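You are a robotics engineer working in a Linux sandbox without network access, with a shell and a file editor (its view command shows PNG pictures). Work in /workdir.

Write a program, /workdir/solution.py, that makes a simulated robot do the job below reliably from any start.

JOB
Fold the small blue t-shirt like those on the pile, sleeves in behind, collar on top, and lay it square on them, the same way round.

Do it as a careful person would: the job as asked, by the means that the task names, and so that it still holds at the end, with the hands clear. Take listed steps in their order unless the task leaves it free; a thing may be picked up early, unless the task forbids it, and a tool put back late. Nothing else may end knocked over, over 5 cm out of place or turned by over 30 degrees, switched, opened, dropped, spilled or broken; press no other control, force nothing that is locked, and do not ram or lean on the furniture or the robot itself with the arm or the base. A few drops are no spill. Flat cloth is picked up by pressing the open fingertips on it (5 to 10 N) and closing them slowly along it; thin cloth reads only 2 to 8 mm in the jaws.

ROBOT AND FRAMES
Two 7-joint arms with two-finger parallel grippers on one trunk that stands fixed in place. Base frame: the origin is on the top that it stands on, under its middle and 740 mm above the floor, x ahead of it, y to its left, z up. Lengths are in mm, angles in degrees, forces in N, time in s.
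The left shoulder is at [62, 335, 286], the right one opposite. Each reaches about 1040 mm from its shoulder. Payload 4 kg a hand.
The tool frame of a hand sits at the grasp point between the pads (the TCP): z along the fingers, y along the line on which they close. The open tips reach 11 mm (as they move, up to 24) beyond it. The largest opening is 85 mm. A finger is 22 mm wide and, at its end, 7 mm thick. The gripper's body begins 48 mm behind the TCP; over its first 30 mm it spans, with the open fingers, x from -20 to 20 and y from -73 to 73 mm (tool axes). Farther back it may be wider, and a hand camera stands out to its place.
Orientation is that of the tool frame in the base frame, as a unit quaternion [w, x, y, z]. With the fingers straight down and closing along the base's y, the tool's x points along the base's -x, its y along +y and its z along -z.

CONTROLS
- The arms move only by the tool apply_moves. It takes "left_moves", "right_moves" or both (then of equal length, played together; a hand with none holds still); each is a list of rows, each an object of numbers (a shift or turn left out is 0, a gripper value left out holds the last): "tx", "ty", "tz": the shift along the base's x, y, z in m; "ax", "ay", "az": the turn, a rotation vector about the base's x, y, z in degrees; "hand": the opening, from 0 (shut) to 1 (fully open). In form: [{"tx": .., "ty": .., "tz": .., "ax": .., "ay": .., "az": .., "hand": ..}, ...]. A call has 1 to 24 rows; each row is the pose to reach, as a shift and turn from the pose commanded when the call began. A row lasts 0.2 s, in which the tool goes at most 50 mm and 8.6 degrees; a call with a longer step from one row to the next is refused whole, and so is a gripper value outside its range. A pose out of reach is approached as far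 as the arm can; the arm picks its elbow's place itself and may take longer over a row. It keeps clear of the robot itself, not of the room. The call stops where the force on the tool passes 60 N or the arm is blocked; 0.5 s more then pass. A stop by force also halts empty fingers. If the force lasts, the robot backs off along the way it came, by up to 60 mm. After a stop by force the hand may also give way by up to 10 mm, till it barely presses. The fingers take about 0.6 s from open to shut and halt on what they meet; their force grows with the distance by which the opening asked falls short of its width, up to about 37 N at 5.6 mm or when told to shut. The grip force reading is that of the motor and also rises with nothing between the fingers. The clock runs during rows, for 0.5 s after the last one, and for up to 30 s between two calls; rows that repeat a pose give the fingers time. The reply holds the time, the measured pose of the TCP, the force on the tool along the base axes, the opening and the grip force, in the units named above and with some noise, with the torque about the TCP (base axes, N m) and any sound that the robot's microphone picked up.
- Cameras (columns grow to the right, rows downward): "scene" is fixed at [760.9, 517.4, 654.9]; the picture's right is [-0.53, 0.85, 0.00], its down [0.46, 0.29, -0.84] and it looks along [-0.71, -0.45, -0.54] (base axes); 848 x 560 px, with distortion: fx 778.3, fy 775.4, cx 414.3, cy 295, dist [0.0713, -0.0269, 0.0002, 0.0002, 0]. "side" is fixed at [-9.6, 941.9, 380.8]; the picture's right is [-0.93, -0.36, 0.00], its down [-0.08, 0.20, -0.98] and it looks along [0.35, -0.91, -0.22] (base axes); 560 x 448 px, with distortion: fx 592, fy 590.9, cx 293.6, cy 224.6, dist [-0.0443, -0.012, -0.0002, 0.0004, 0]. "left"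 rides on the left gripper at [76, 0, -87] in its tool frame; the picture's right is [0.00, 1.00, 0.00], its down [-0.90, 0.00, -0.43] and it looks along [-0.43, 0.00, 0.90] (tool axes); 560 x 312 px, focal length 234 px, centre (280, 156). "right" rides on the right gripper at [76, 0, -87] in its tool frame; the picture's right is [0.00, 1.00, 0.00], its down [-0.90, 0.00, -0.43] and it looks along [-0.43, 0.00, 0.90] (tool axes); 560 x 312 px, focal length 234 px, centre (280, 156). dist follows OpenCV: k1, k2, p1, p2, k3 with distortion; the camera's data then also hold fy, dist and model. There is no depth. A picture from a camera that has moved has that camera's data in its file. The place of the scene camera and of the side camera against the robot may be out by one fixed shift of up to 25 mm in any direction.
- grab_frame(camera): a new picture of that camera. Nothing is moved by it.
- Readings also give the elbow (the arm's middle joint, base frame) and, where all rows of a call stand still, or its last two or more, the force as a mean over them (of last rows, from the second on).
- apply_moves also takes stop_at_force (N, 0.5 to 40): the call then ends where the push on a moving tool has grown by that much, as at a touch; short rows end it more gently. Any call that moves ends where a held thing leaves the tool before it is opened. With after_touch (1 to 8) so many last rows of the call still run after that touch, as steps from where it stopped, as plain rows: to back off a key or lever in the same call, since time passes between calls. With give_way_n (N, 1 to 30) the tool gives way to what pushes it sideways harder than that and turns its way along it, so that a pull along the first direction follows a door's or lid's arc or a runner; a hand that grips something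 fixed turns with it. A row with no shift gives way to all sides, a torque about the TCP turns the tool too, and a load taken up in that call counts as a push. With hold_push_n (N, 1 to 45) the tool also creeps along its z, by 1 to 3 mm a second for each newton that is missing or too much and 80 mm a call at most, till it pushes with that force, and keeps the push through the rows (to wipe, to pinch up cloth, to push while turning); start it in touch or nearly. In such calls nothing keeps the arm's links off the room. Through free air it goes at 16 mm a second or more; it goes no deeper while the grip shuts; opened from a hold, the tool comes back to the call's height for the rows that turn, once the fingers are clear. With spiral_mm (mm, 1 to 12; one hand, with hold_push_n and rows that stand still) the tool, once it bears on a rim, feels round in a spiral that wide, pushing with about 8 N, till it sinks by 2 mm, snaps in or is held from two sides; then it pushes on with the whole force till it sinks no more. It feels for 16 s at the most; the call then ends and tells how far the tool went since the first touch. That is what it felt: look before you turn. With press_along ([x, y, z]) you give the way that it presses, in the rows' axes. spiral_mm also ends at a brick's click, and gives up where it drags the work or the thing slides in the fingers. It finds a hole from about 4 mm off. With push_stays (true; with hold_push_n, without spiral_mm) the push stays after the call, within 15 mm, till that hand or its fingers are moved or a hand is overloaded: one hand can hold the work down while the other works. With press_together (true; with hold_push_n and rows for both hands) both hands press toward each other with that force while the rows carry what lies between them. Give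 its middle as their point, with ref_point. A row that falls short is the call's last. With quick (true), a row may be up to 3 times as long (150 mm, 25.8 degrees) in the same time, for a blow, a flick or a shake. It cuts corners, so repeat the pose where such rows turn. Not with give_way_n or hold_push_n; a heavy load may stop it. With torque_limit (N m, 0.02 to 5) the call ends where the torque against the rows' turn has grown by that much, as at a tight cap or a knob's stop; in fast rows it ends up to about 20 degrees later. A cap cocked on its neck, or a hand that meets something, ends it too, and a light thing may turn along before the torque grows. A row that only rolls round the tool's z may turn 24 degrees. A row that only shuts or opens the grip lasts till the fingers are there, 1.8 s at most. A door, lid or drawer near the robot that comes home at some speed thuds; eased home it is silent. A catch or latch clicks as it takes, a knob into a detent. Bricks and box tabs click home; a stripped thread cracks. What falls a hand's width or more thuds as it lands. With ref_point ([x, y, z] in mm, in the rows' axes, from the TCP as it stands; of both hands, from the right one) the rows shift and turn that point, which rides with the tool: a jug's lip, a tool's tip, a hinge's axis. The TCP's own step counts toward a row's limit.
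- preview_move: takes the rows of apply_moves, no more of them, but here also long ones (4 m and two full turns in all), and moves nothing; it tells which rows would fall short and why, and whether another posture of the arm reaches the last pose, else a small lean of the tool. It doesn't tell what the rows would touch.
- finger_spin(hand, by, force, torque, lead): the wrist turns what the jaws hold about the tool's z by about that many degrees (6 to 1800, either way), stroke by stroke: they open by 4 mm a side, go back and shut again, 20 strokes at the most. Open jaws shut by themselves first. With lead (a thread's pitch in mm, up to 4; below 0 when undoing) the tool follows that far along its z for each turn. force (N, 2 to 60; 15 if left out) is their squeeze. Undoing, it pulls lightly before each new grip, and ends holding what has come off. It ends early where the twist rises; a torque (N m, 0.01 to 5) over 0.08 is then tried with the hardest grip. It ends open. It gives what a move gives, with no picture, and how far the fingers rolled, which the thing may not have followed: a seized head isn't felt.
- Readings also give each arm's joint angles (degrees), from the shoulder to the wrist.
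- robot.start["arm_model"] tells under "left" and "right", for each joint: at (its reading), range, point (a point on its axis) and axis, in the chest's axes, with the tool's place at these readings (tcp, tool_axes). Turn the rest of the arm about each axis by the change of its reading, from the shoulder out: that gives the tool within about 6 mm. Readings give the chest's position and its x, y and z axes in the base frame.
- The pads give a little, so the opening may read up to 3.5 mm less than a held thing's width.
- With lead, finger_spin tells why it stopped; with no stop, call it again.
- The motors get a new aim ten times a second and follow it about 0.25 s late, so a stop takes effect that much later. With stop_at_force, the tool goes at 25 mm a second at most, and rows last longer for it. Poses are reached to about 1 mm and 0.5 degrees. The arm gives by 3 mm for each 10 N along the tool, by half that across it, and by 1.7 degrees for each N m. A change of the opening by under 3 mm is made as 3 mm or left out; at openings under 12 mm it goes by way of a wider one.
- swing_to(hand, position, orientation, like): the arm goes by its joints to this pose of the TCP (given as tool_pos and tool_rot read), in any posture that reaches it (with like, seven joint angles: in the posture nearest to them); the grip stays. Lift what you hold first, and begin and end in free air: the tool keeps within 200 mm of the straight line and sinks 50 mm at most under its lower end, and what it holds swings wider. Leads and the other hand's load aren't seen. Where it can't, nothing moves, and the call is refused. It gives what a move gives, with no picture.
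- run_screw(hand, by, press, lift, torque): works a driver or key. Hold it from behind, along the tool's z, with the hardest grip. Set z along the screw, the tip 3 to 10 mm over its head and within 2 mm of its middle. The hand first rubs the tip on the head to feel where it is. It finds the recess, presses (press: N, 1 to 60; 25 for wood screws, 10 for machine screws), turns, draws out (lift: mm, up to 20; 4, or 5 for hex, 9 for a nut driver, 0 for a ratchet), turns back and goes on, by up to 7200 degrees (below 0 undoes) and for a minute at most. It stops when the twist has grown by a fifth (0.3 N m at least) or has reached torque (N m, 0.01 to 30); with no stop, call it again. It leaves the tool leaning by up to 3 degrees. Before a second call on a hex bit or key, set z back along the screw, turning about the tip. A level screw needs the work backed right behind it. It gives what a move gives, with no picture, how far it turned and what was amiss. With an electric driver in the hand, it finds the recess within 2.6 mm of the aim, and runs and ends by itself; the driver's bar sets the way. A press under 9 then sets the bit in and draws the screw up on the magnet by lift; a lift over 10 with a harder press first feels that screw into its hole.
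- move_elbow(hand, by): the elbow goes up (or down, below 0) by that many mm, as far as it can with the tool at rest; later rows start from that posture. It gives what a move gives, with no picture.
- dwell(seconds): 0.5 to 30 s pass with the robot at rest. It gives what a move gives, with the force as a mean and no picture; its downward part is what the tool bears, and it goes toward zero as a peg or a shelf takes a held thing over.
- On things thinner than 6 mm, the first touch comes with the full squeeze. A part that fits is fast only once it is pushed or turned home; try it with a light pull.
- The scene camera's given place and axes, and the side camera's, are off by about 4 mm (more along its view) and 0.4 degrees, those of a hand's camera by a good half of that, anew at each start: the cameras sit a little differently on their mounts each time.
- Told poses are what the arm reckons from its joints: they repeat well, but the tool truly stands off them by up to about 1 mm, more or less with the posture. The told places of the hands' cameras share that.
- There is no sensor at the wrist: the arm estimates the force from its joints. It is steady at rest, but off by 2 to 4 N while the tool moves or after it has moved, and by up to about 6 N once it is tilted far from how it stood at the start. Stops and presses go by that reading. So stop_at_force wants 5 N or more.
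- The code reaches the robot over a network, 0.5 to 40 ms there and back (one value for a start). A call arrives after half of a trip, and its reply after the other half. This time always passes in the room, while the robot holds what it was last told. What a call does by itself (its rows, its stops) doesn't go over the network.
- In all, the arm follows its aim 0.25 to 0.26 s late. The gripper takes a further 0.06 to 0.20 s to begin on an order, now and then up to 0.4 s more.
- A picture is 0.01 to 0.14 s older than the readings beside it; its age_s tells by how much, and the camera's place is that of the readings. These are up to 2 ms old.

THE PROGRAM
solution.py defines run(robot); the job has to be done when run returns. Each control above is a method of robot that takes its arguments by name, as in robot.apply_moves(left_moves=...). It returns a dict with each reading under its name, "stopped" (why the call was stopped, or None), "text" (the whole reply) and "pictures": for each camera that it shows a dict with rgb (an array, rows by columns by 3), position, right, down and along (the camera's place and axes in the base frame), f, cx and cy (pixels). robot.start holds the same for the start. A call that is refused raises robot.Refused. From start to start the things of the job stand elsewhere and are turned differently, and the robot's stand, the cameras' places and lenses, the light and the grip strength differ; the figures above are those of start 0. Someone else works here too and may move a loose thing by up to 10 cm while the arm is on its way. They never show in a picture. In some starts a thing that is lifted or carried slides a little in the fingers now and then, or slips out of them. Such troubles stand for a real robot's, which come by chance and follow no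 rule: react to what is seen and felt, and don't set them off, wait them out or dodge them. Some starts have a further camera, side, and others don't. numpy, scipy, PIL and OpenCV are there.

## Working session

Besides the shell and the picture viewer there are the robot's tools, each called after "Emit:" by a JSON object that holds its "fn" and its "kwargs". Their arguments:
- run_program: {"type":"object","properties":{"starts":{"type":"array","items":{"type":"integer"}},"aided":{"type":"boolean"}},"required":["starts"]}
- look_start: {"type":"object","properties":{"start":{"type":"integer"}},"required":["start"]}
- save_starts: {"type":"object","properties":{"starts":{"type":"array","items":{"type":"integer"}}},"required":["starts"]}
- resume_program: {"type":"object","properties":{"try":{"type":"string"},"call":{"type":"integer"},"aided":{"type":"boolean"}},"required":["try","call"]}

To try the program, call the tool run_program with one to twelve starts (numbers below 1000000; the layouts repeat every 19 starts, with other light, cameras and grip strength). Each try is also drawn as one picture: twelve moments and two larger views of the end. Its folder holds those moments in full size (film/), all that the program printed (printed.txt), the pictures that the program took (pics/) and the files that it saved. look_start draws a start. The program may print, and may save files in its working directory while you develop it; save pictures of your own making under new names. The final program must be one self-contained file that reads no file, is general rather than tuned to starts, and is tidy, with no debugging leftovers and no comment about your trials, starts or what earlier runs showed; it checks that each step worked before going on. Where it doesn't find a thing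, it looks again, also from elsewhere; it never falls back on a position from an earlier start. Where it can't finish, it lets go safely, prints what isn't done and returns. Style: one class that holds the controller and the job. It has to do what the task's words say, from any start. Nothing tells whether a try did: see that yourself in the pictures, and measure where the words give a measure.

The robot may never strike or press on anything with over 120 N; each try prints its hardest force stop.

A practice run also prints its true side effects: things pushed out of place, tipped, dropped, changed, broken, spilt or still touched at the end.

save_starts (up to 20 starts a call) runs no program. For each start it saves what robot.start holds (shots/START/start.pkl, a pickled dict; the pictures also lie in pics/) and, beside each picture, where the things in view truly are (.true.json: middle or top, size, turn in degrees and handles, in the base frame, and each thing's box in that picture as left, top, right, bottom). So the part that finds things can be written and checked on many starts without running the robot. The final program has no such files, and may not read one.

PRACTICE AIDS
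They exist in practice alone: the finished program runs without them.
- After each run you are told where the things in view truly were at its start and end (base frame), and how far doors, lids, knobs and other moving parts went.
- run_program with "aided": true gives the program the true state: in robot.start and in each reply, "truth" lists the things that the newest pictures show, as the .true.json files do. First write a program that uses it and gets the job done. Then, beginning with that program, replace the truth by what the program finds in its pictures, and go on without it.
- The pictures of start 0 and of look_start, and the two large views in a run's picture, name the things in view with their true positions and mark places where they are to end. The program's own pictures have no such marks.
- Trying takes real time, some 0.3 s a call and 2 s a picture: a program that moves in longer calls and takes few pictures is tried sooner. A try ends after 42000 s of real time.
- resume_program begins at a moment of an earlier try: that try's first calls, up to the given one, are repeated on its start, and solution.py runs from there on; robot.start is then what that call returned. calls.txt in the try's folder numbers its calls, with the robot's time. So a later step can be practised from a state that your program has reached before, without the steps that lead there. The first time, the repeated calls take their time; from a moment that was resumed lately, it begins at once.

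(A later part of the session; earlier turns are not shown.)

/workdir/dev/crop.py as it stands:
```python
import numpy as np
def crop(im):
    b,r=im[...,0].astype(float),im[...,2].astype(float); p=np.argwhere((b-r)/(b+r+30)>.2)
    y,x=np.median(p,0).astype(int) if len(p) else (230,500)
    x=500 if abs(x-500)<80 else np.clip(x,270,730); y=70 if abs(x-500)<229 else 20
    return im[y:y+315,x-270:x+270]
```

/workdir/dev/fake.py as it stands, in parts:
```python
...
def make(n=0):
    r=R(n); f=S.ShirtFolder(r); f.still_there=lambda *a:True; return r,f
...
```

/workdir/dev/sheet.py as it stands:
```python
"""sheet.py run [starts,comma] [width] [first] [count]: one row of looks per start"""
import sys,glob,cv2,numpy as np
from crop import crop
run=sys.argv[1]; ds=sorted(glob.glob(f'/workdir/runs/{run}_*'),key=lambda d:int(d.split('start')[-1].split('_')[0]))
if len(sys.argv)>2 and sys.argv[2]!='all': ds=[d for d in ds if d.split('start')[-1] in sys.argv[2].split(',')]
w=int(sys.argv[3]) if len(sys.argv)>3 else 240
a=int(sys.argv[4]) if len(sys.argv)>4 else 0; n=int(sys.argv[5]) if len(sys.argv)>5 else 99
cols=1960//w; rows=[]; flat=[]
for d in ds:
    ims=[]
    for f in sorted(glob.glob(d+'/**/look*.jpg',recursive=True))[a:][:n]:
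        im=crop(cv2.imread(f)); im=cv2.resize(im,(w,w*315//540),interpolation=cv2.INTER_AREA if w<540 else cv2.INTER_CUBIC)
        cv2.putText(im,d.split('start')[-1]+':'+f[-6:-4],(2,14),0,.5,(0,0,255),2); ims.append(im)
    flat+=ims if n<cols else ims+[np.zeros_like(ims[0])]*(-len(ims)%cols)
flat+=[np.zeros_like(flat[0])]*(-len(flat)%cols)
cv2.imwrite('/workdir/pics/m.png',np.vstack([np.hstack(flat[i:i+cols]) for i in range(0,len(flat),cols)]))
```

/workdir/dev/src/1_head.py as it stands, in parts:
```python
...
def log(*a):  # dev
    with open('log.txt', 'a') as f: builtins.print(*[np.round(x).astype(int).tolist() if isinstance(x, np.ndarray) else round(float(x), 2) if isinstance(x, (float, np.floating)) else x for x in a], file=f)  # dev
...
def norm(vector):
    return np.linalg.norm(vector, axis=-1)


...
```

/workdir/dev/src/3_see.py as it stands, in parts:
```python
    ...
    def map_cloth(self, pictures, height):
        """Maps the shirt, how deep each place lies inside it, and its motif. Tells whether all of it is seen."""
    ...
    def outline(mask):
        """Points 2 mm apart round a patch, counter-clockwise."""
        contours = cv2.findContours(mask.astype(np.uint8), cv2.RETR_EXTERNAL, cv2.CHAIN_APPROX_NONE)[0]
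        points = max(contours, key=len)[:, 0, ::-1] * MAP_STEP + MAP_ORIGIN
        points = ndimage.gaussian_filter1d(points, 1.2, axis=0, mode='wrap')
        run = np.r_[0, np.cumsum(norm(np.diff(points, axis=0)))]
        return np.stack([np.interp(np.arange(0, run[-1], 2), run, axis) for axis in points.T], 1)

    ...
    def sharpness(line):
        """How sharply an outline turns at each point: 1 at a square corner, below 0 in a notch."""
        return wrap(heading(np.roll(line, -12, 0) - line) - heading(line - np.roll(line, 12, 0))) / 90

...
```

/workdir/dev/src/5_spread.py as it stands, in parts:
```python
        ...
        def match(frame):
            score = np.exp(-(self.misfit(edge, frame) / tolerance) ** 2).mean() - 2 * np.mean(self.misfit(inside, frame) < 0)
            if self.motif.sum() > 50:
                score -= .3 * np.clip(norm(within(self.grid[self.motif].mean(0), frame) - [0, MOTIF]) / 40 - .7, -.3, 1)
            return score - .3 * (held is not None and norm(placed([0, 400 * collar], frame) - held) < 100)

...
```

View /workdir/pics/m.png

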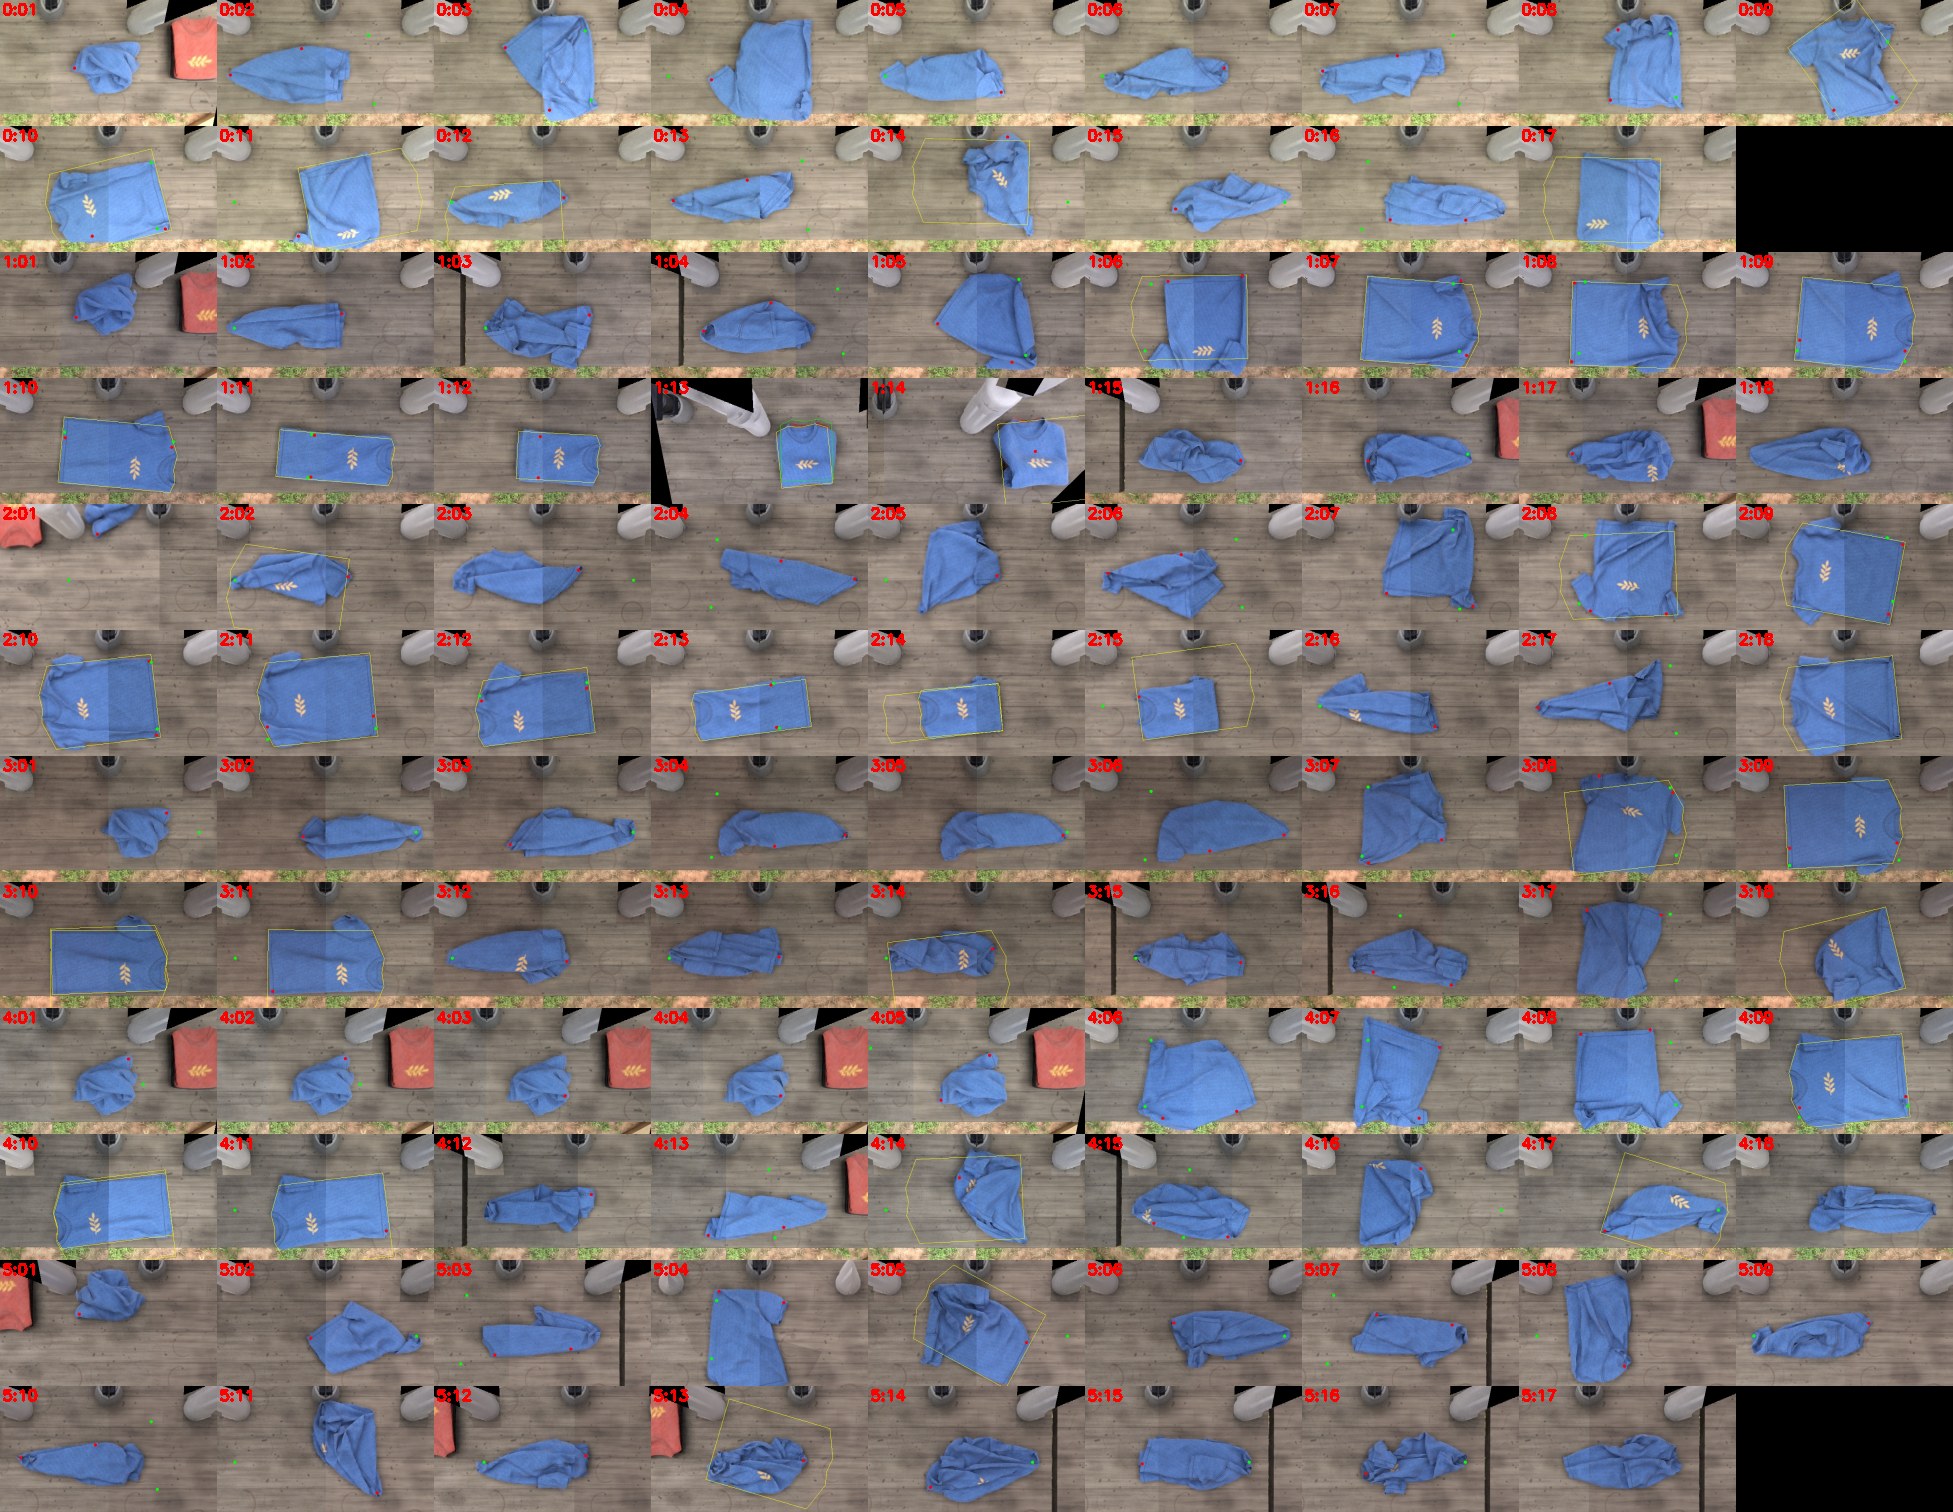

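```bash
cd /workdir; for s in 1 7 9; do grep -B1 ONPILE runs/021_start$s/log.txt | sed 's/\.0//g' | cut -c1-330; done; for d in runs/021*; do grep PILE $d/log.txt | grep -v ONP| head -1; done; python3 - <<'E'
import cv2,numpy as np
L=[]
for s,n in ((1,13),(7,11),(9,12)):
    im=cv2.imread(f'runs/021_start{s}/look{n:02d}.jpg')[100:330,750:950]; L.append(cv2.resize(im,None,fx=1.6,fy=1.6,interpolation=cv2.INTER_CUBIC))
    im=cv2.imread(f'runs/021_start{s}/look{n-1:02d}.jpg'); b=(im[...,0].astype(int)-im[...,2]>45); y,x=np.median(np.argwhere(b),0).astype(int)
    L.append(cv2.resize(np.rot90(im[y-85:y+85,x-115:x+115]),None,fx=1.6,fy=1.6,interpolation=cv2.INTER_CUBIC))
cv2.imwrite('pics/m.png',np.clip(np.hstack(L)*1.4,0,255))
E
```

```text
   truth ["{'name': 'small blue t-shirt', 'centre': [215, 517, 53], 'corners': [[94, 626, 39], [88, 426, 42], [303, 431, 69], [295, 612, 60]], 'top_z': 84, 'own_corners': [[259, 469, 70], [270, 571, 64], [113, 550, 47], [127, 511, 43]], 'lies_open': 0.32, 'neck': [80, 499, 43]}"]
ONPILE [-9, -20] 4.15 size [35, 9] [-1, 0, 0, -2, -4, -5, -5, -6, -2, 1, 5, 3, 1, 2, 6, 11, 15, 18, 22, 25, 27, 29, 29, 16, 2, -4, -4, 0, -1, -2, -2, -2, 2, 2, 2, -6, -1, 5, 6, 6, 4, 3, 3, 1, 0, -1, -1, 0, -1]
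   truth ["{'name': 'small blue t-shirt', 'centre': [222, 522, 54], 'corners': [[133, 644, 26], [157, 406, 61], [325, 431, 50], [328, 616, 52]], 'top_z': 95, 'own_corners': [[141, 425, 49], [161, 602, 52], [142, 529, 51], [150, 465, 52]], 'lies_open': 0.33, 'neck': [104, 526, 43"]
ONPILE [1, 0] -0.67 size [50, 4] [-2, 1, 1, 1, 1, 1, 1, 2, 2, 2, 2, 2, 0, 5, 7, 9, 11, 15, 17, 20, 22, 25, 26, 24, 14, 1, 1, 2, 1, 1, 2, 5, 3, 6, -1, 3, 4, 2, 11, 21, 19, 12, 11, 9, 5, 3, 1, 1, 0, -1]
   truth ["{'name': 'small blue t-shirt', 'centre': [236, 525, 47], 'corners': [[111, 627, 36], [123, 406, 43], [319, 413, 51], [309, 620, 43]], 'top_z': 78, 'own_corners': [[293, 444, 54], [281, 607, 64], [153, 533, 43], [139, 497, 52]], 'lies_open': 0.32, 'neck': [98, 540, 43]"]
ONPILE [13, -40] -4.62 size [39, 0] [-4, 0, -1, -2, -3, -4, -6, -8, -10, -13, -14, -17, -5, 3, 4, 1, 2, 2, 1, -1, -1, 0, 1, 3, -3, -2, -1, -1, -5, -4, -4, -5, -4, -1, -3, -5, 9, 24, 34, 27, 21, 16, 11, 6, 4, 5, 10, 16, 2]
PILE [164, 520] -178.89 36.91 192.23 231.19
PILE [167, 520] 181.92 37.63 190.85 231.34
PILE [164, 525] 182.3 37.78 191.4 232.86
PILE [216, 522] 181.29 32.15 190.97 231.38
PILE [34, -518] 1.48 31.03 192.11 231.31
PILE [166, 518] -178.62 37.61 190.91 230.77
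PILE [166, 520] 181.46 35.1 190.24 230.58
PILE [132, -520] 1.38 34.56 190.71 231.24
PILE [168, 520] -178.99 39.77 192.2 231.04
PILE [219, 520] 181.22 37.94 190.64 229.06
PILE [165, 522] 181.67 35.1 190.14 231.44
PILE [165, 521] -178.68 34.63 190.26 229.59[ WARN:0@0.088] global loadsave.cpp:1063 imwrite_ Unsupported depth image for selected encoder is fallbacked to CV_8U.
```

View /workdir/pics/m.png

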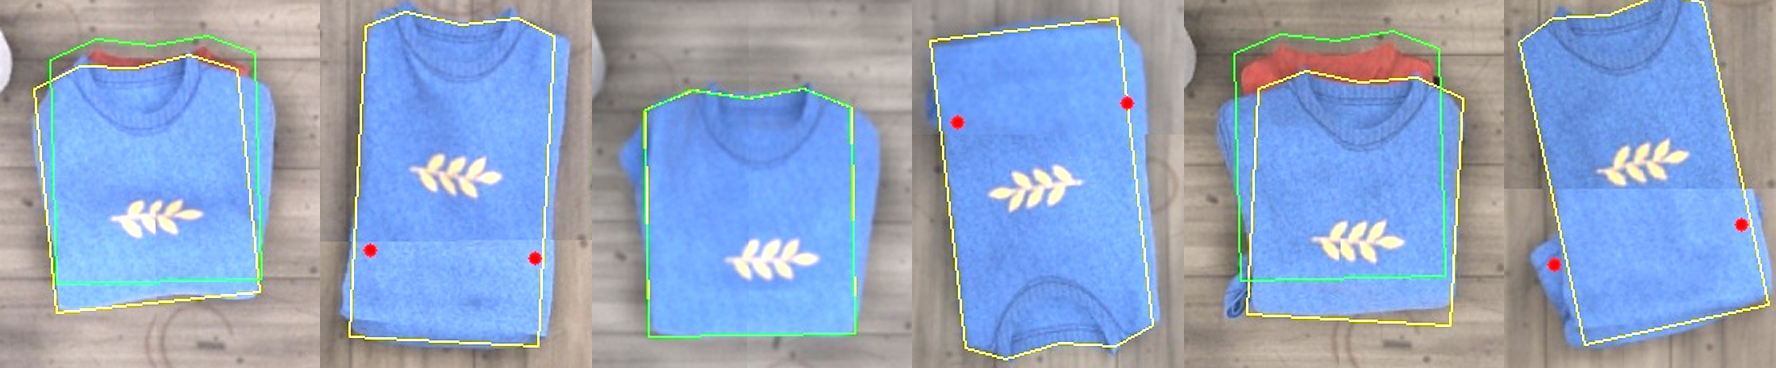

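```bash
cd /workdir; grep -m1 -B8 "LET GO\|OP tip False" runs/021_start4/log.txt | cut -c1-200; grep -m1 -B5 "LET GO\|OP tip False" runs/021_start6/log.txt | cut -c1-200; echo; for s in 1 2 3 4 7 9; do echo s$s; awk '/OP fold/{p=1} p&&/lying/{print; p=0}' runs/021_start$s/log.txt | head -3 | sed 's/, / /g' | cut -c1-190; done; echo; grep -h "hover wrong" runs/021*/log.txt | awk '$3>100{printf $3" "}'; echo; grep -h "preview" runs/021*/log.txt | wc -l; grep -c "rows swing" runs/021*/log.txt | cut -d: -f2 | tr '\n' ' '; awk '/^LOOK 4 /,/^LOOK 8 /' runs/021_start7/log.txt | grep -E "rows|OP|took" | sed 's/.*took/took/' | tr '\n' ' '
```

```text
  [37.4] rows 1 real 123 
      l [300, 430, 330, 0, 5, 0, 85] err [0, 0, 0, 0] F [0, 1, 2] w 85.1 q [-17, -11, 7, 108, -1, 78, 24] el [-19, 312, 699]
      r [162, 281, 117, 216, -17, 0, 36] err [0, 1, 0, 0] F [0, 1, 1] w 36.5 q [67, 56, -12, 51, -6, 78, 143] el [199, -12, 523]
   hover wrong 0
  [39.0] rows 6 real 129 
      l [300, 430, 330, 0, 5, 0, 85] err [0, 0, 0, 0] F [0, 1, 2] w 85.1 q [-17, -11, 7, 108, -1, 78, 24] el [-19, 312, 699]
      r [173, 267, 4, 216, -7, -5, 0] err [-10, 16, 63, 0] F [-2, 0, 1] w 36.5 q [73, 60, -8, 51, -1, 76, 139] el [169, 15, 500]
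     ! right hand out of reach, approached as far as the arm can: row 1 (row 1: the arm would meet the other arm; short by 9.0 mm and 2.0 degrees)
  LET GO []
   hover wrong 0
  [34.8] rows 6 real 106 
      l [300, 430, 330, 0, 5, 0, 85] err [0, 0, 0, 0] F [1, -2, 0] w 85.2 q [-16, -11, 8, 108, -1, 79, 24] el [-16, 313, 699]
      r [142, 228, 4, 71, 3, 9, 0] err [-17, 6, 65, 0] F [-1, -1, 0] w 36.3 q [74, 42, -15, 89, 16, 41, -26] el [142, -60, 598]
     ! right hand out of reach, approached as far as the arm can: row 1 (row 1: the arm would meet the other arm; short by 10.0 mm and 2.0 degrees)
  LET GO []

s1
  lying [277 -181 85] wrong 0.3 0.59 motif [9 2] [2 -1 -1 -1 -1 0 -1 -1 3 4 4 3 2 1 0 -1 0 -1 -1 0 2 -1 -1 0 -2 -1 -2 -5 6 2 2 4 3 1]
  lying [256 -178 85] wrong 0.59 0.83 motif [-3 0] [-1 -1 -2 0 1 0 1 2 4 5 4 4 2 1 2 2 4 2 1 -6 5 -5 -9 4 12 11 9 6 3 4 6 5 4 4 6 9 8]
  lying [256 -222 87] wrong 0.74 0.94 motif [3 5] [-2 3 5 4 4 -1 9 11 11 8 8 10 14 13 15 2 3 2 4 7 0 1 1 1 1 4 5 8 3]
s2
  lying [270 185 -83] wrong 0.62 1.58 motif [-11 0] [-1 -1 -1 -1 -1 -1 0 -5 -17 -11 -9 -5 -3 -5 -7 -5 -3 -2 0 0 -1 -2 2 2 0 -2 -2 -2 -1 -2 -2 -2 -2 0]
  lying [248 182 -83] wrong 0.73 0.9 motif [6 -3] [-2 0 0 -2 -1 -1 14 12 12 12 10 8 5 2 0 1 5 9 9 3 -10 -3 3 -8 -3 2 2 2 1 2 2 2 2 1 0 0 0]
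  lying [255 217 -85] wrong 1.0 1.99 motif [7 -8] [-3 1 0 -3 -5 -6 17 28 19 7 6 4 2 3 1 1 -9 -6 0 -11 -3 9 6 4 2 1 2 0 1]
s3
  lying [308 -212 92] wrong 1.04 1.19 motif [20 -5] [-5 -2 0 -1 0 -1 0 -1 -1 -1 0 -1 -2 -1 -2 -1 -1 1 -2 -1 3 1 -12 -3 -2 -11 -11 -11 -12 -10 -8 -7 -6 -4]
s4
  lying [265 230 -83] wrong 1.08 1.17 motif [-11 7] [-3 0 0 -1 0 -2 -2 -2 -12 -13 -13 -12 -12 -11 -3 0 -2 2 -1 -6 3 4 2 0 -2 -2 -4 -4 -2 -2 -2 1 6 5]
s7
  lying [273 185 -85] wrong 0.5 1.04 motif [2 0] [-2 -1 0 -1 0 1 1 -3 -9 -7 -6 -5 -4 -5 -2 -1 -2 2 0 -2 2 3 -1 0 -1 -2 -1 -2 -1 -2 -3 -4 -2 0]
  lying [248 183 -86] wrong 0.61 0.79 motif [7 -1] [0 2 0 -1 -1 -2 13 9 7 5 3 2 1 0 1 0 2 2 2 -1 -1 -1 0 1 10 10 10 8 8 9 7 11 8 6 3 2 0]
  lying [231 226 -83] wrong 0.86 1.28 motif [6 -1] [-6 3 7 6 3 -2 3 10 1 0 1 1 1 2 2 -1 0 2 3 3 8 9 11 11 12 14 20 20 8]
s9
  lying [333 -207 100] wrong 0.35 0.63 motif [8 1] [-4 -3 -2 -1 0 3 5 7 5 4 3 3 3 4 -4 -3 -3 -2 -2 -1 4 3 -5 -1 6 -2 1 1 -2 0 1 2 2 2]
  lying [316 -213 102] wrong 0.44 0.64 motif [2 4] [-6 -6 -4 -1 3 4 1 1 1 2 2 3 -3 -3 -2 -1 0 2 2 3 -3 -1 1 0 5 2 0 -1 -1 0 -2 1 3 6 7 9 8]
  lying [327 -253 102] wrong 0.78 1.74 motif [2 5] [5 7 8 7 3 -4 8 9 12 -2 -1 1 1 2 4 4 -1 2 5 3 2 2 1 1 -2 3 27 20 16]

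203 820 103 136 
0
30 37 27 36 34 35 34 36 33 27 19 30 took 1.3   [116.6] rows 8 real 1686    [123.2] rows 6 real 1977    [124.1] rows 1 real 2012    [131.2] rows 24 real 2235    [133.9] rows 11 real 2320    [136.2] rows 5 real 2368  OP edge True   [139.6] rows 8 real 2378    [143.0] rows swing real 2390    [143.7] rows 1 real 2391  took 3.24   [150.6] rows 8 real 2417    [157.1] rows 6 real 2689    [157.8] rows 1 real 2716    [164.6] rows 24 real 2969    [167.0] rows 5 real 3061  OP shoulders True   [170.3] rows 8 real 3071    [173.7] rows swing real 3082    [174.6] rows 1 real 3086  took 6.01   [185.1] rows 8 real 3120    [191.6] rows 6 real 3331    [192.3] rows 1 real 3354    [198.4] rows 24 real 3526    [199.7] rows 4 real 3563    [202.0] rows 5 real 3591  OP hem True   [204.8] rows 8 real 3598  took 0.23   [208.7] rows 6 real 3610    [215.3] rows 6 real 3855    [216.1] rows 1 real 3885    [219.6] rows 15 real 4002    [221.2] rows 5 real 4044  OP fold 0 True   [223.9] rows 6 real 4052  
```

```bash
cd /workdir/dev; python3 sheet.py 021 6,7,8,9,11,16 217
```

```text
(no output)
```

View /workdir/pics/m.png

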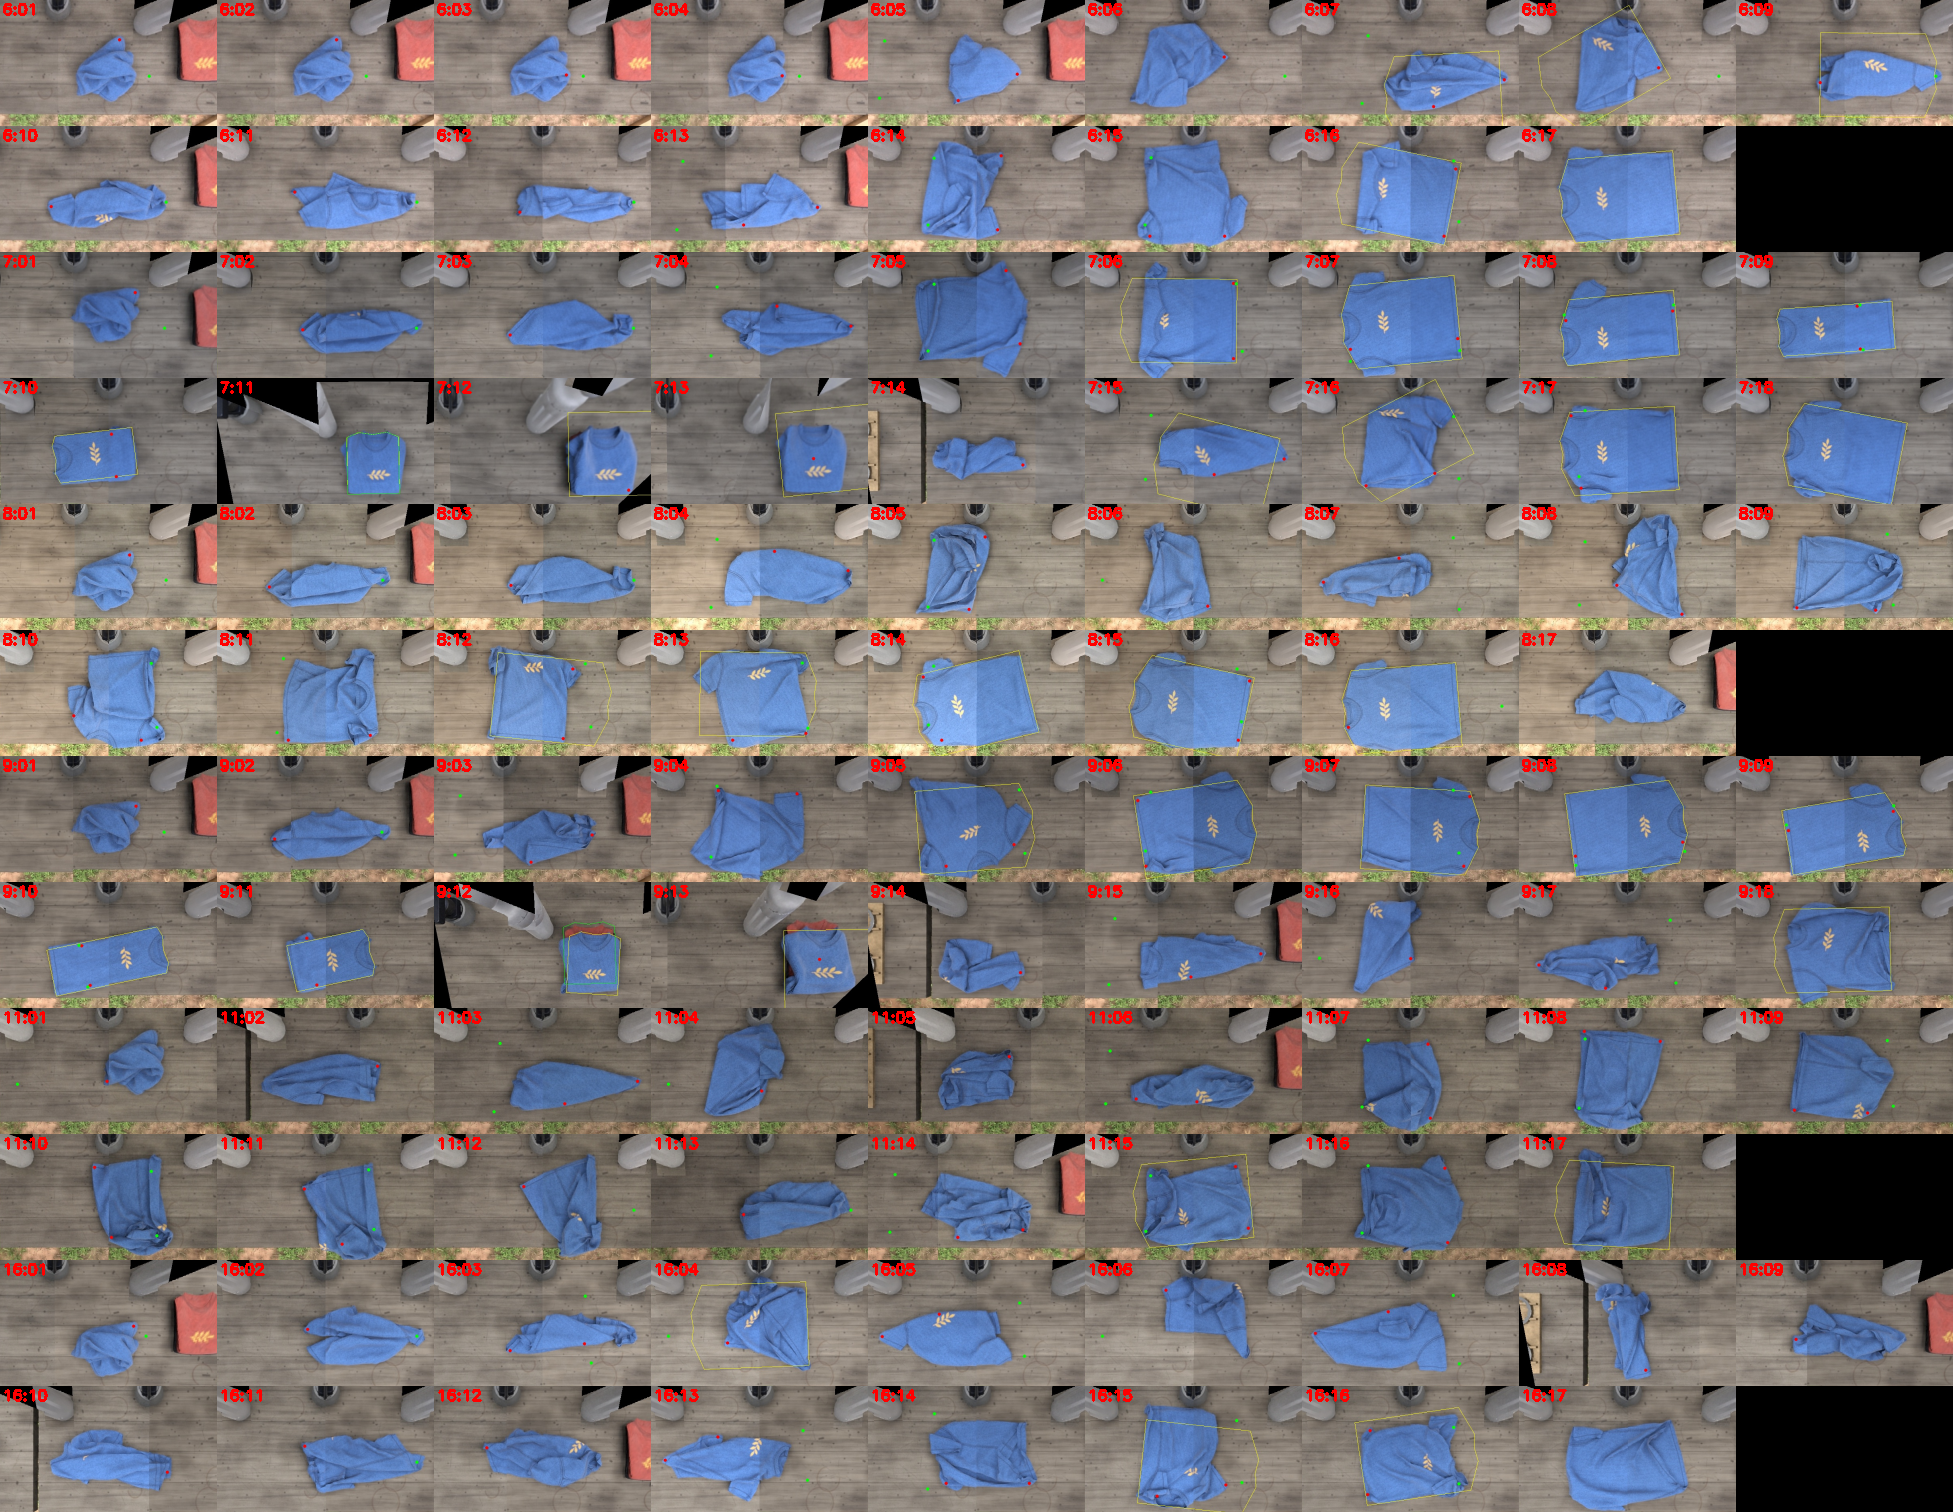

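```bash
cd /workdir/dev; cat > data.py <<'E'
from fake import *
import glob,cv2,re,ast
def states(runs):
    for run in runs:
      for d in sorted(glob.glob(f'/workdir/runs/{run}_*'),key=lambda d:int(d.split('start')[-1])):
        out=[]
        for l in open(d+'/log.txt'):
            if l.startswith('LOOK'): out.append(dict(d=d,s=d.split('start')[-1],n=int(l.split()[1]),area=int(l.split()[3]),op='',grips=None,own=None,held=None))
            if not out: continue
            m=re.search(r"own_corners': (\[\[.*?\]\])",l)
            if m: out[-1]['own']=np.array(ast.literal_eval(m[1]))
            m=re.match(r"  carry (\[\[.*?\]\])",l)
            if m: out[-1]['grips']=np.array(ast.literal_eval(m[1]))
            if l.startswith('OP'): out[-1]['op']=l.split()[1]; out[-1]['ok']=l.split()[-1]
        for a,b,c in zip([None]+out,out,out[1:]+[None]): b['prev']=a and a['op']; b['next']=c and c['area']
        yield from out
def load(f,st):
    im=cv2.imread(f"{st['d']}/look{st['n']:02d}.jpg"); f.image=im.copy()
    b,g,r=cv2.split(im.astype(np.float32)); marks=((r>g+60)&(r>b+30)&(g<90)|(g>r+50)&(g>b+20)).astype(np.uint8)
    green=np.argwhere((g>200)&(r<80)&(b<80)); st['released']=green.mean(0)*1.5+[-130,-750] if len(green) else None
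    im=cv2.inpaint(im,cv2.dilate(marks,np.ones((5,5))),2,cv2.INPAINT_TELEA) if marks.sum()<3000 else im
    b,g,r=cv2.split(im.astype(np.float32)); blue=(b-r)/(b+r+30)
    idx=((f.grid-[-130,-750])/1.5).astype(np.float32); blue=cv2.remap(blue,idx[...,1],idx[...,0],cv2.INTER_LINEAR)
    f.mosaic=lambda *a:blue; f.map_cloth([],5)
E
cat > t8.py <<'E'
from data import *
r,f=make(0); S.log=lambda *a:0; cur=None
for st in states(['021']):
    if st['s']!=cur: cur=st['s']; print('\n',cur,end=': ')
    if st['own'] is None or st['op']=='fold' or st['prev']=='fold' or st['n']==1: continue
    load(f,st); line=f.outline(f.cloth); sh=f.sharpness(line)
    vis=''
    for c in st['own'][:2,:2]:
        d=S.norm(line-c); v='c' if d.min()<14 and sh[d<20].max()>.4 else 'o' if d.min()<14 else '-'
        if st['grips'] is not None and S.norm(st['grips']-c).min()<35: v=v.upper().replace('-','#')
        vis+=v
    print(f"{st['n']}{st['op'][:1]}[{vis}]{S.norm(st['own'][0]-st['own'][1])//10:.0f}",end=' ')
E
python3 t8.py; cd ..; echo; grep -h "^     !" runs/021*/log.txt | sed 's/[0-9.]\+/N/g' | cut -c1-130 | sort | uniq -c | sort -rn | head; awk '/^LOOK 11 /,/^LOOK 12 /' runs/021_start9/log.txt | grep -A12 "hover" | tail -12 | cut -c1-170;  awk '/^LOOK 11 /,/^LOOK 12 /' runs/021_start9/log.txt | grep "carry\|gaps"; sed -n 60,72p runs/021_start7/calls.txt | cut -c1-80
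```

```text
 0: 2e[cc]14 3h[-C]16 4t[c-]17 5t[--]19 6t[O-]17 7e[#-]15 8h[cO]22 9e[cC]25 10e[Cc]24 11t[cc]25 12t[C-]15 13e[-c]15 14t[-o]3 15t[oo]7 16e[c-]4 17[oo]11 
 1: 2t[#c]7 3t[c-]10 4e[cc]3 5h[C-]19 6h[CC]26 7s[cc]27 8h[CC]29 14t[--]10 15t[-o]8 16t[--]3 17t[O-]13 18[o-]15 
 2: 2t[-C]23 3t[Co]24 4e[C-]23 5t[c-]20 6e[-c]13 7h[Cc]25 8s[--]27 9h[CC]29 10h[CC]27 15t[oc]18 16t[Co]9 17e[CO]27 18[-c]27 
 3: 2t[-c]18 3t[C-]24 4e[C-]22 5t[C-]22 6e[C-]24 7h[C-]25 8s[c-]27 11t[co]15 12t[--]11 13t[CC]1 14t[c-]3 15t[C#]5 16e[o-]14 17s[-o]14 18[--]14 
 4: 2t[--]6 3t[--]6 4t[--]6 5e[--]6 6s[-c]25 7h[Cc]28 8h[OC]24 11t[oc]14 12t[co]15 13e[Cc]18 14t[-o]28 15e[#-]7 16t[o-]15 17t[#-]11 18[c-]18 
 5: 2t[cC]20 3e[c-]23 4e[c-]20 5t[o-]17 6t[o-]12 7e[oC]7 8t[o-]3 9t[C-]14 10e[C-]14 11t[#-]12 12t[--]16 13t[o-]11 14t[--]11 15t[O-]9 16t[--]2 17[--]7 
 6: 2t[--]6 3t[--]6 4t[--]6 5e[--]4 6t[-o]6 7e[-o]10 8t[-o]8 9t[#-]10 10t[-c]17 11t[Cc]16 12t[-c]12 13e[cc]12 14h[C-]17 15s[-c]22 16h[CC]28 17[cc]27 
 7: 2t[-C]21 3t[C-]24 4e[#-]25 5s[c-]25 6h[CC]29 12t[--]17 13t[c-]17 14t[C-]12 15e[#-]15 16e[CC]27 17s[cc]27 18[cc]29 
 8: 2t[-O]22 3t[C-]20 4e[--]13 5e[c-]14 6t[o-]8 7e[--]5 8e[o-]11 9h[o-]10 10s[oo]11 11h[Cc]26 12h[cC]25 13h[-C]26 14s[cc]27 15h[cC]27 16t[-c]22 17[co]3 
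 9: 2t[-C]21 3e[-C]22 4h[cC]23 5s[o-]15 6h[C#]24 7s[co]24 13t[c-]16 14t[-C]7 15e[-C]19 16t[#c]21 17e[C-]18 18[c-]20 
 11: 2t[Cc]10 3e[C-]18 4t[c-]21 5t[--]7 6e[--]2 7s[o-]5 8h[o-]7 9h[-o]7 10e[-o]6 11h[-o]1 12t[oo]4 13t[-o]2 14e[-c]9 15e[OC]24 16s[c-]23 17[-c]23 
 16: 2t[-c]21 3e[C-]20 4t[--]28 5e[-c]26 6t[cC]15 7e[-C]18 8t[cc]4 9t[-o]3 10t[cc]9 11t[o-]5 12t[-o]6 13e[-o]7 14h[-o]15 15s[--]16 16e[CC]26 17[--]23 
      5      ! the left upper arm leant on something, up to N N
      5      ! left hand out of reach, approached as far as the arm can: row N (row N: joint N at its end (N is at the shoulder); short by
      4      ! right hand out of reach, approached as far as the arm can: row N (row N: the arm would meet the other arm; short by N mm an
      3      ! the left forearm leant on something, up to N N
      2      ! right hand out of reach, approached as far as the arm can: row N (row N: joint N at its end (N is at the shoulder); short b
      1      ! left hand out of reach, approached as far as the arm can: row N (row N: the arm would meet the other arm; short by N mm and
  [356.4] rows 6 real 6236 
      l [354, -13, 2, 12, -3, -1, 0] err [2, -3, 6, 0] F [0, 0, 11] w 7.9 q [66, 44, 28, 104, -35, 42, -29] el [188, 64, 585]
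      r [181, -51, 1, 12, 0, 0, 0] err [0, 1, 5, 0] F [-2, -1, 14] w 7.2 q [71, 32, 6, 133, -13, 15, -41] el [137, -121, 643]
  [357.1] rows 1 real 6279 
      l [359, -12, 14, 12, -2, -1, 0] err [-1, 0, -1, 0] F [-2, 0, -1] w 7.2 q [66, 44, 29, 104, -34, 43, -30] el [185, 65, 588]
      r [178, -51, 14, 12, 0, 0, 0] err [-1, 1, 0, 0] F [0, -1, 0] w 6.5 q [72, 30, 7, 133, -12, 16, -42] el [131, -129, 648]
  [363.5] rows 24 real 6562 
      l [204, 610, 288, 92, 0, 0, 0] err [1, -1, 0, 0] F [1, 2, 0] w 6.8 q [40, -24, 78, 106, 24, 80, -58] el [-60, 443, 673]
      r [209, 426, 293, 92, 0, 26, 0] err [1, 1, 1, 0] F [0, 1, 0] w 6.0 q [69, 51, -26, 35, 16, 71, 9] el [183, -30, 554]
  [367.4] rows 17 real 6744 
      l [280, 616, 50, 92, 0, 1, 0] err [2, 0, 1, 0] F [-2, 2, 7] w 6.8 q [86, -42, 122, 123, 55, 46, -91] el [55, 610, 600]
      r [285, 431, 54, 92, 1, 17, 0] err [1, 0, 2, 0] F [0, 1, 3] w 4.3 q [66, 70, -20, 33, 16, 62, 16] el [224, 29, 433]
  carry [[186.0, -70.0], [360.0, -32.0]] plans [(39.1, [1, 0]), (48.3, [1, 0]), (53.2, [1, 0]), (61.5, [1, 0]), (81.2, [1, 0]), (88.1, [1, 0])] took 6.98
   gaps 17.5 31.27 8.71
60 116.6 s preview_move
61 116.6 s grab_frame
62 116.7 s grab_frame
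63 123.2 s apply_moves
64 124.1 s apply_moves
65 131.2 s apply_moves
66 133.9 s apply_moves
67 136.2 s apply_moves
68 139.6 s apply_moves
69 143.0 s swing_to
70 143.7 s apply_moves
71 143.7 s grab_frame
72 143.7 s grab_frame
```

```bash
cd /workdir; grep -h -B3 "leant on" runs/021*/log.txt | grep -v "^--" | cut -c1-150 | head -34; grep -h "joint . at" runs/021*/log.txt | sed 's/.*: row [0-9]* (//' | cut -c1-110; awk '/^LOOK 12 /,/^LOOK 13 /' runs/021_start1/log.txt | grep "carry\|gaps\|rows"
```

```text
  [17.8] rows swing real 58 stopped (left hand): the arm was blocked (upper arm on something outside); the commanded pose is now the measured one
      l [204, 141, 329, 1, 16, -2, 85] err [0, 0, 0, 0] F [1, 0, 1] w 85.1 q [-36, -47, -37, 114, -29, 89, 0] el [-193, 153, 571]
      r [225, -130, 310, 0, 16, 0, 85] err [0, 0, 0, 0] F [0, 1, 1] w 85.1 q [14, -17, -38, 114, 2, 70, -52] el [-64, -368, 686]
     ! the left upper arm leant on something, up to 32 N
  [45.3] rows swing real 612 stopped (left hand): the arm was blocked; the commanded pose is now the measured one
      l [203, 143, 334, 0, 16, -2, 85] err [0, 0, 0, 0] F [-1, -1, 0] w 85.1 q [-27, -42, -38, 113, -25, 84, -9] el [-195, 208, 597]
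      r [225, -130, 310, 0, 16, 0, 85] err [0, 1, 0, 0] F [-1, 0, 0] w 84.8 q [87, -14, 13, 115, 19, 74, -79] el [60, -428, 695]
     ! the left forearm leant on something, up to 37 N
  [46.0] rows 1 real 614 
      l [225, 130, 310, 0, 16, 0, 85] err [0, 1, 0, 0] F [-1, 0, 1] w 85.1 q [-33, -40, -47, 114, -25, 80, -10] el [-175, 188, 604]
      r [225, -130, 310, 0, 16, 0, 85] err [0, 1, 0, 0] F [-1, 1, 0] w 84.8 q [87, -14, 13, 115, 19, 74, -79] el [60, -428, 695]
     ! the left forearm leant on something, up to 4 N
  [16.6] rows swing real 52 stopped (left hand): the arm was blocked; the commanded pose is now the measured one
      l [205, 139, 327, 1, 16, -2, 85] err [0, 0, 0, 0] F [-1, 0, -2] w 85.2 q [-37, -47, -38, 114, -30, 89, 0] el [-193, 147, 568]
      r [225, -130, 310, 0, 16, 0, 85] err [0, 0, 0, 0] F [0, 1, 1] w 85.2 q [14, -18, -38, 114, 2, 70, -52] el [-67, -368, 685]
     ! the left upper arm leant on something, up to 45 N
  [48.2] rows swing real 727 stopped (left hand): the arm was blocked; the commanded pose is now the measured one
      l [202, 141, 331, 1, 16, -2, 85] err [0, 0, 0, 0] F [-2, 2, -4] w 85.2 q [-28, -43, -38, 113, -26, 85, -8] el [-196, 199, 593]
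      r [225, -130, 310, 0, 16, 0, 85] err [-1, 1, 0, 0] F [0, 1, 0] w 84.8 q [98, -15, 20, 116, 22, 76, -83] el [80, -432, 693]
     ! the left forearm leant on something, up to 15 N
  [325.6] rows swing real 6144 stopped (left hand): the arm was blocked; the commanded pose is now the measured one
      l [204, 139, 328, 1, 16, -2, 85] err [0, 0, 0, 0] F [-1, 0, -2] w 84.8 q [-36, -47, -38, 113, -30, 89, 0] el [-193, 151, 570]
      r [225, -130, 310, 0, 16, 0, 85] err [-1, 0, 1, 0] F [0, 0, 0] w 85.2 q [26, -15, -31, 114, 6, 70, -58] el [-40, -385, 691]
     ! the left upper arm leant on something, up to 37 N
  [354.8] rows swing real 6236 stopped (left hand): the arm was blocked; the commanded pose is now the measured one
      l [203, 140, 330, 1, 16, -2, 85] err [0, 0, 0, 0] F [1, 0, -4] w 85.2 q [-31, -44, -38, 113, -27, 86, -6] el [-196, 185, 587]
      r [225, -130, 310, 0, 16, 0, 85] err [0, -1, 0, 0] F [0, 1, 1] w 85.2 q [20, -16, -34, 114, 4, 70, -55] el [-51, -378, 689]
     ! the left upper arm leant on something, up to 31 N
  [355.5] rows 1 real 6238 
      l [225, 130, 310, 0, 16, 0, 85] err [0, 0, 0, 0] F [-2, 1, -1] w 85.2 q [-36, -42, -46, 114, -28, 82, -6] el [-176, 167, 594]
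      r [225, -130, 310, 0, 16, 0, 85] err [0, -1, 0, 0] F [0, 1, 1] w 85.2 q [20, -16, -34, 114, 4, 70, -55] el [-51, -378, 689]
     ! the left upper arm leant on something, up to 8 N
row 7: joint 1 at its end (1 is at the shoulder); short by 19.0 mm and 15.0 degrees)
row 8: joint 1 at its end (1 is at the shoulder); short by 17.0 mm and 15.0 degrees)
row 5: joint 1 at its end (1 is at the shoulder); short by 13.0 mm and 8.0 degrees)
row 7: joint 1 at its end (1 is at the shoulder); short by 13.0 mm and 11.0 degrees)
row 10: joint 1 at its end (1 is at the shoulder); short by 22.0 mm and 19.0 degrees)
row 8: joint 1 at its end (1 is at the shoulder); short by 17.0 mm and 15.0 degrees)
row 5: joint 1 at its end (1 is at the shoulder); short by 11.0 mm and 7.0 degrees)
  [371.4] rows 4 real 5692 
  [375.4] rows swing real 5701 
  [376.1] rows 1 real 5703 
  [377.2] rows 2 real 5706 
  carry [[193.0, -8.0], [349.0, -17.0]] plans [(27.1, [1, 0]), (35.1, [1, 0]), (36.1, [1, 0]), (42.7, [1, 0]), (53.4, [1, 0]), (55.0, [1, 0])] took 10.35
   gaps 10.54 27.0 8.42
  [392.2] rows 12 real 5758 
  [395.6] rows swing real 5768 
  [398.6] rows swing real 5777 
  [399.3] rows 1 real 5779 
  [402.2] rows 6 real 5947 
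  [402.9] rows 1 real 5990 
  [408.4] rows 24 real 6246 
  [412.7] rows 18 real 6462 
  [414.3] rows 5 real 6533 
  [418.0] rows 9 real 6547 
  [419.0] rows 2 real 6550 
  [423.7] rows swing real 6563 
  [424.4] rows 1 real 6565 
```

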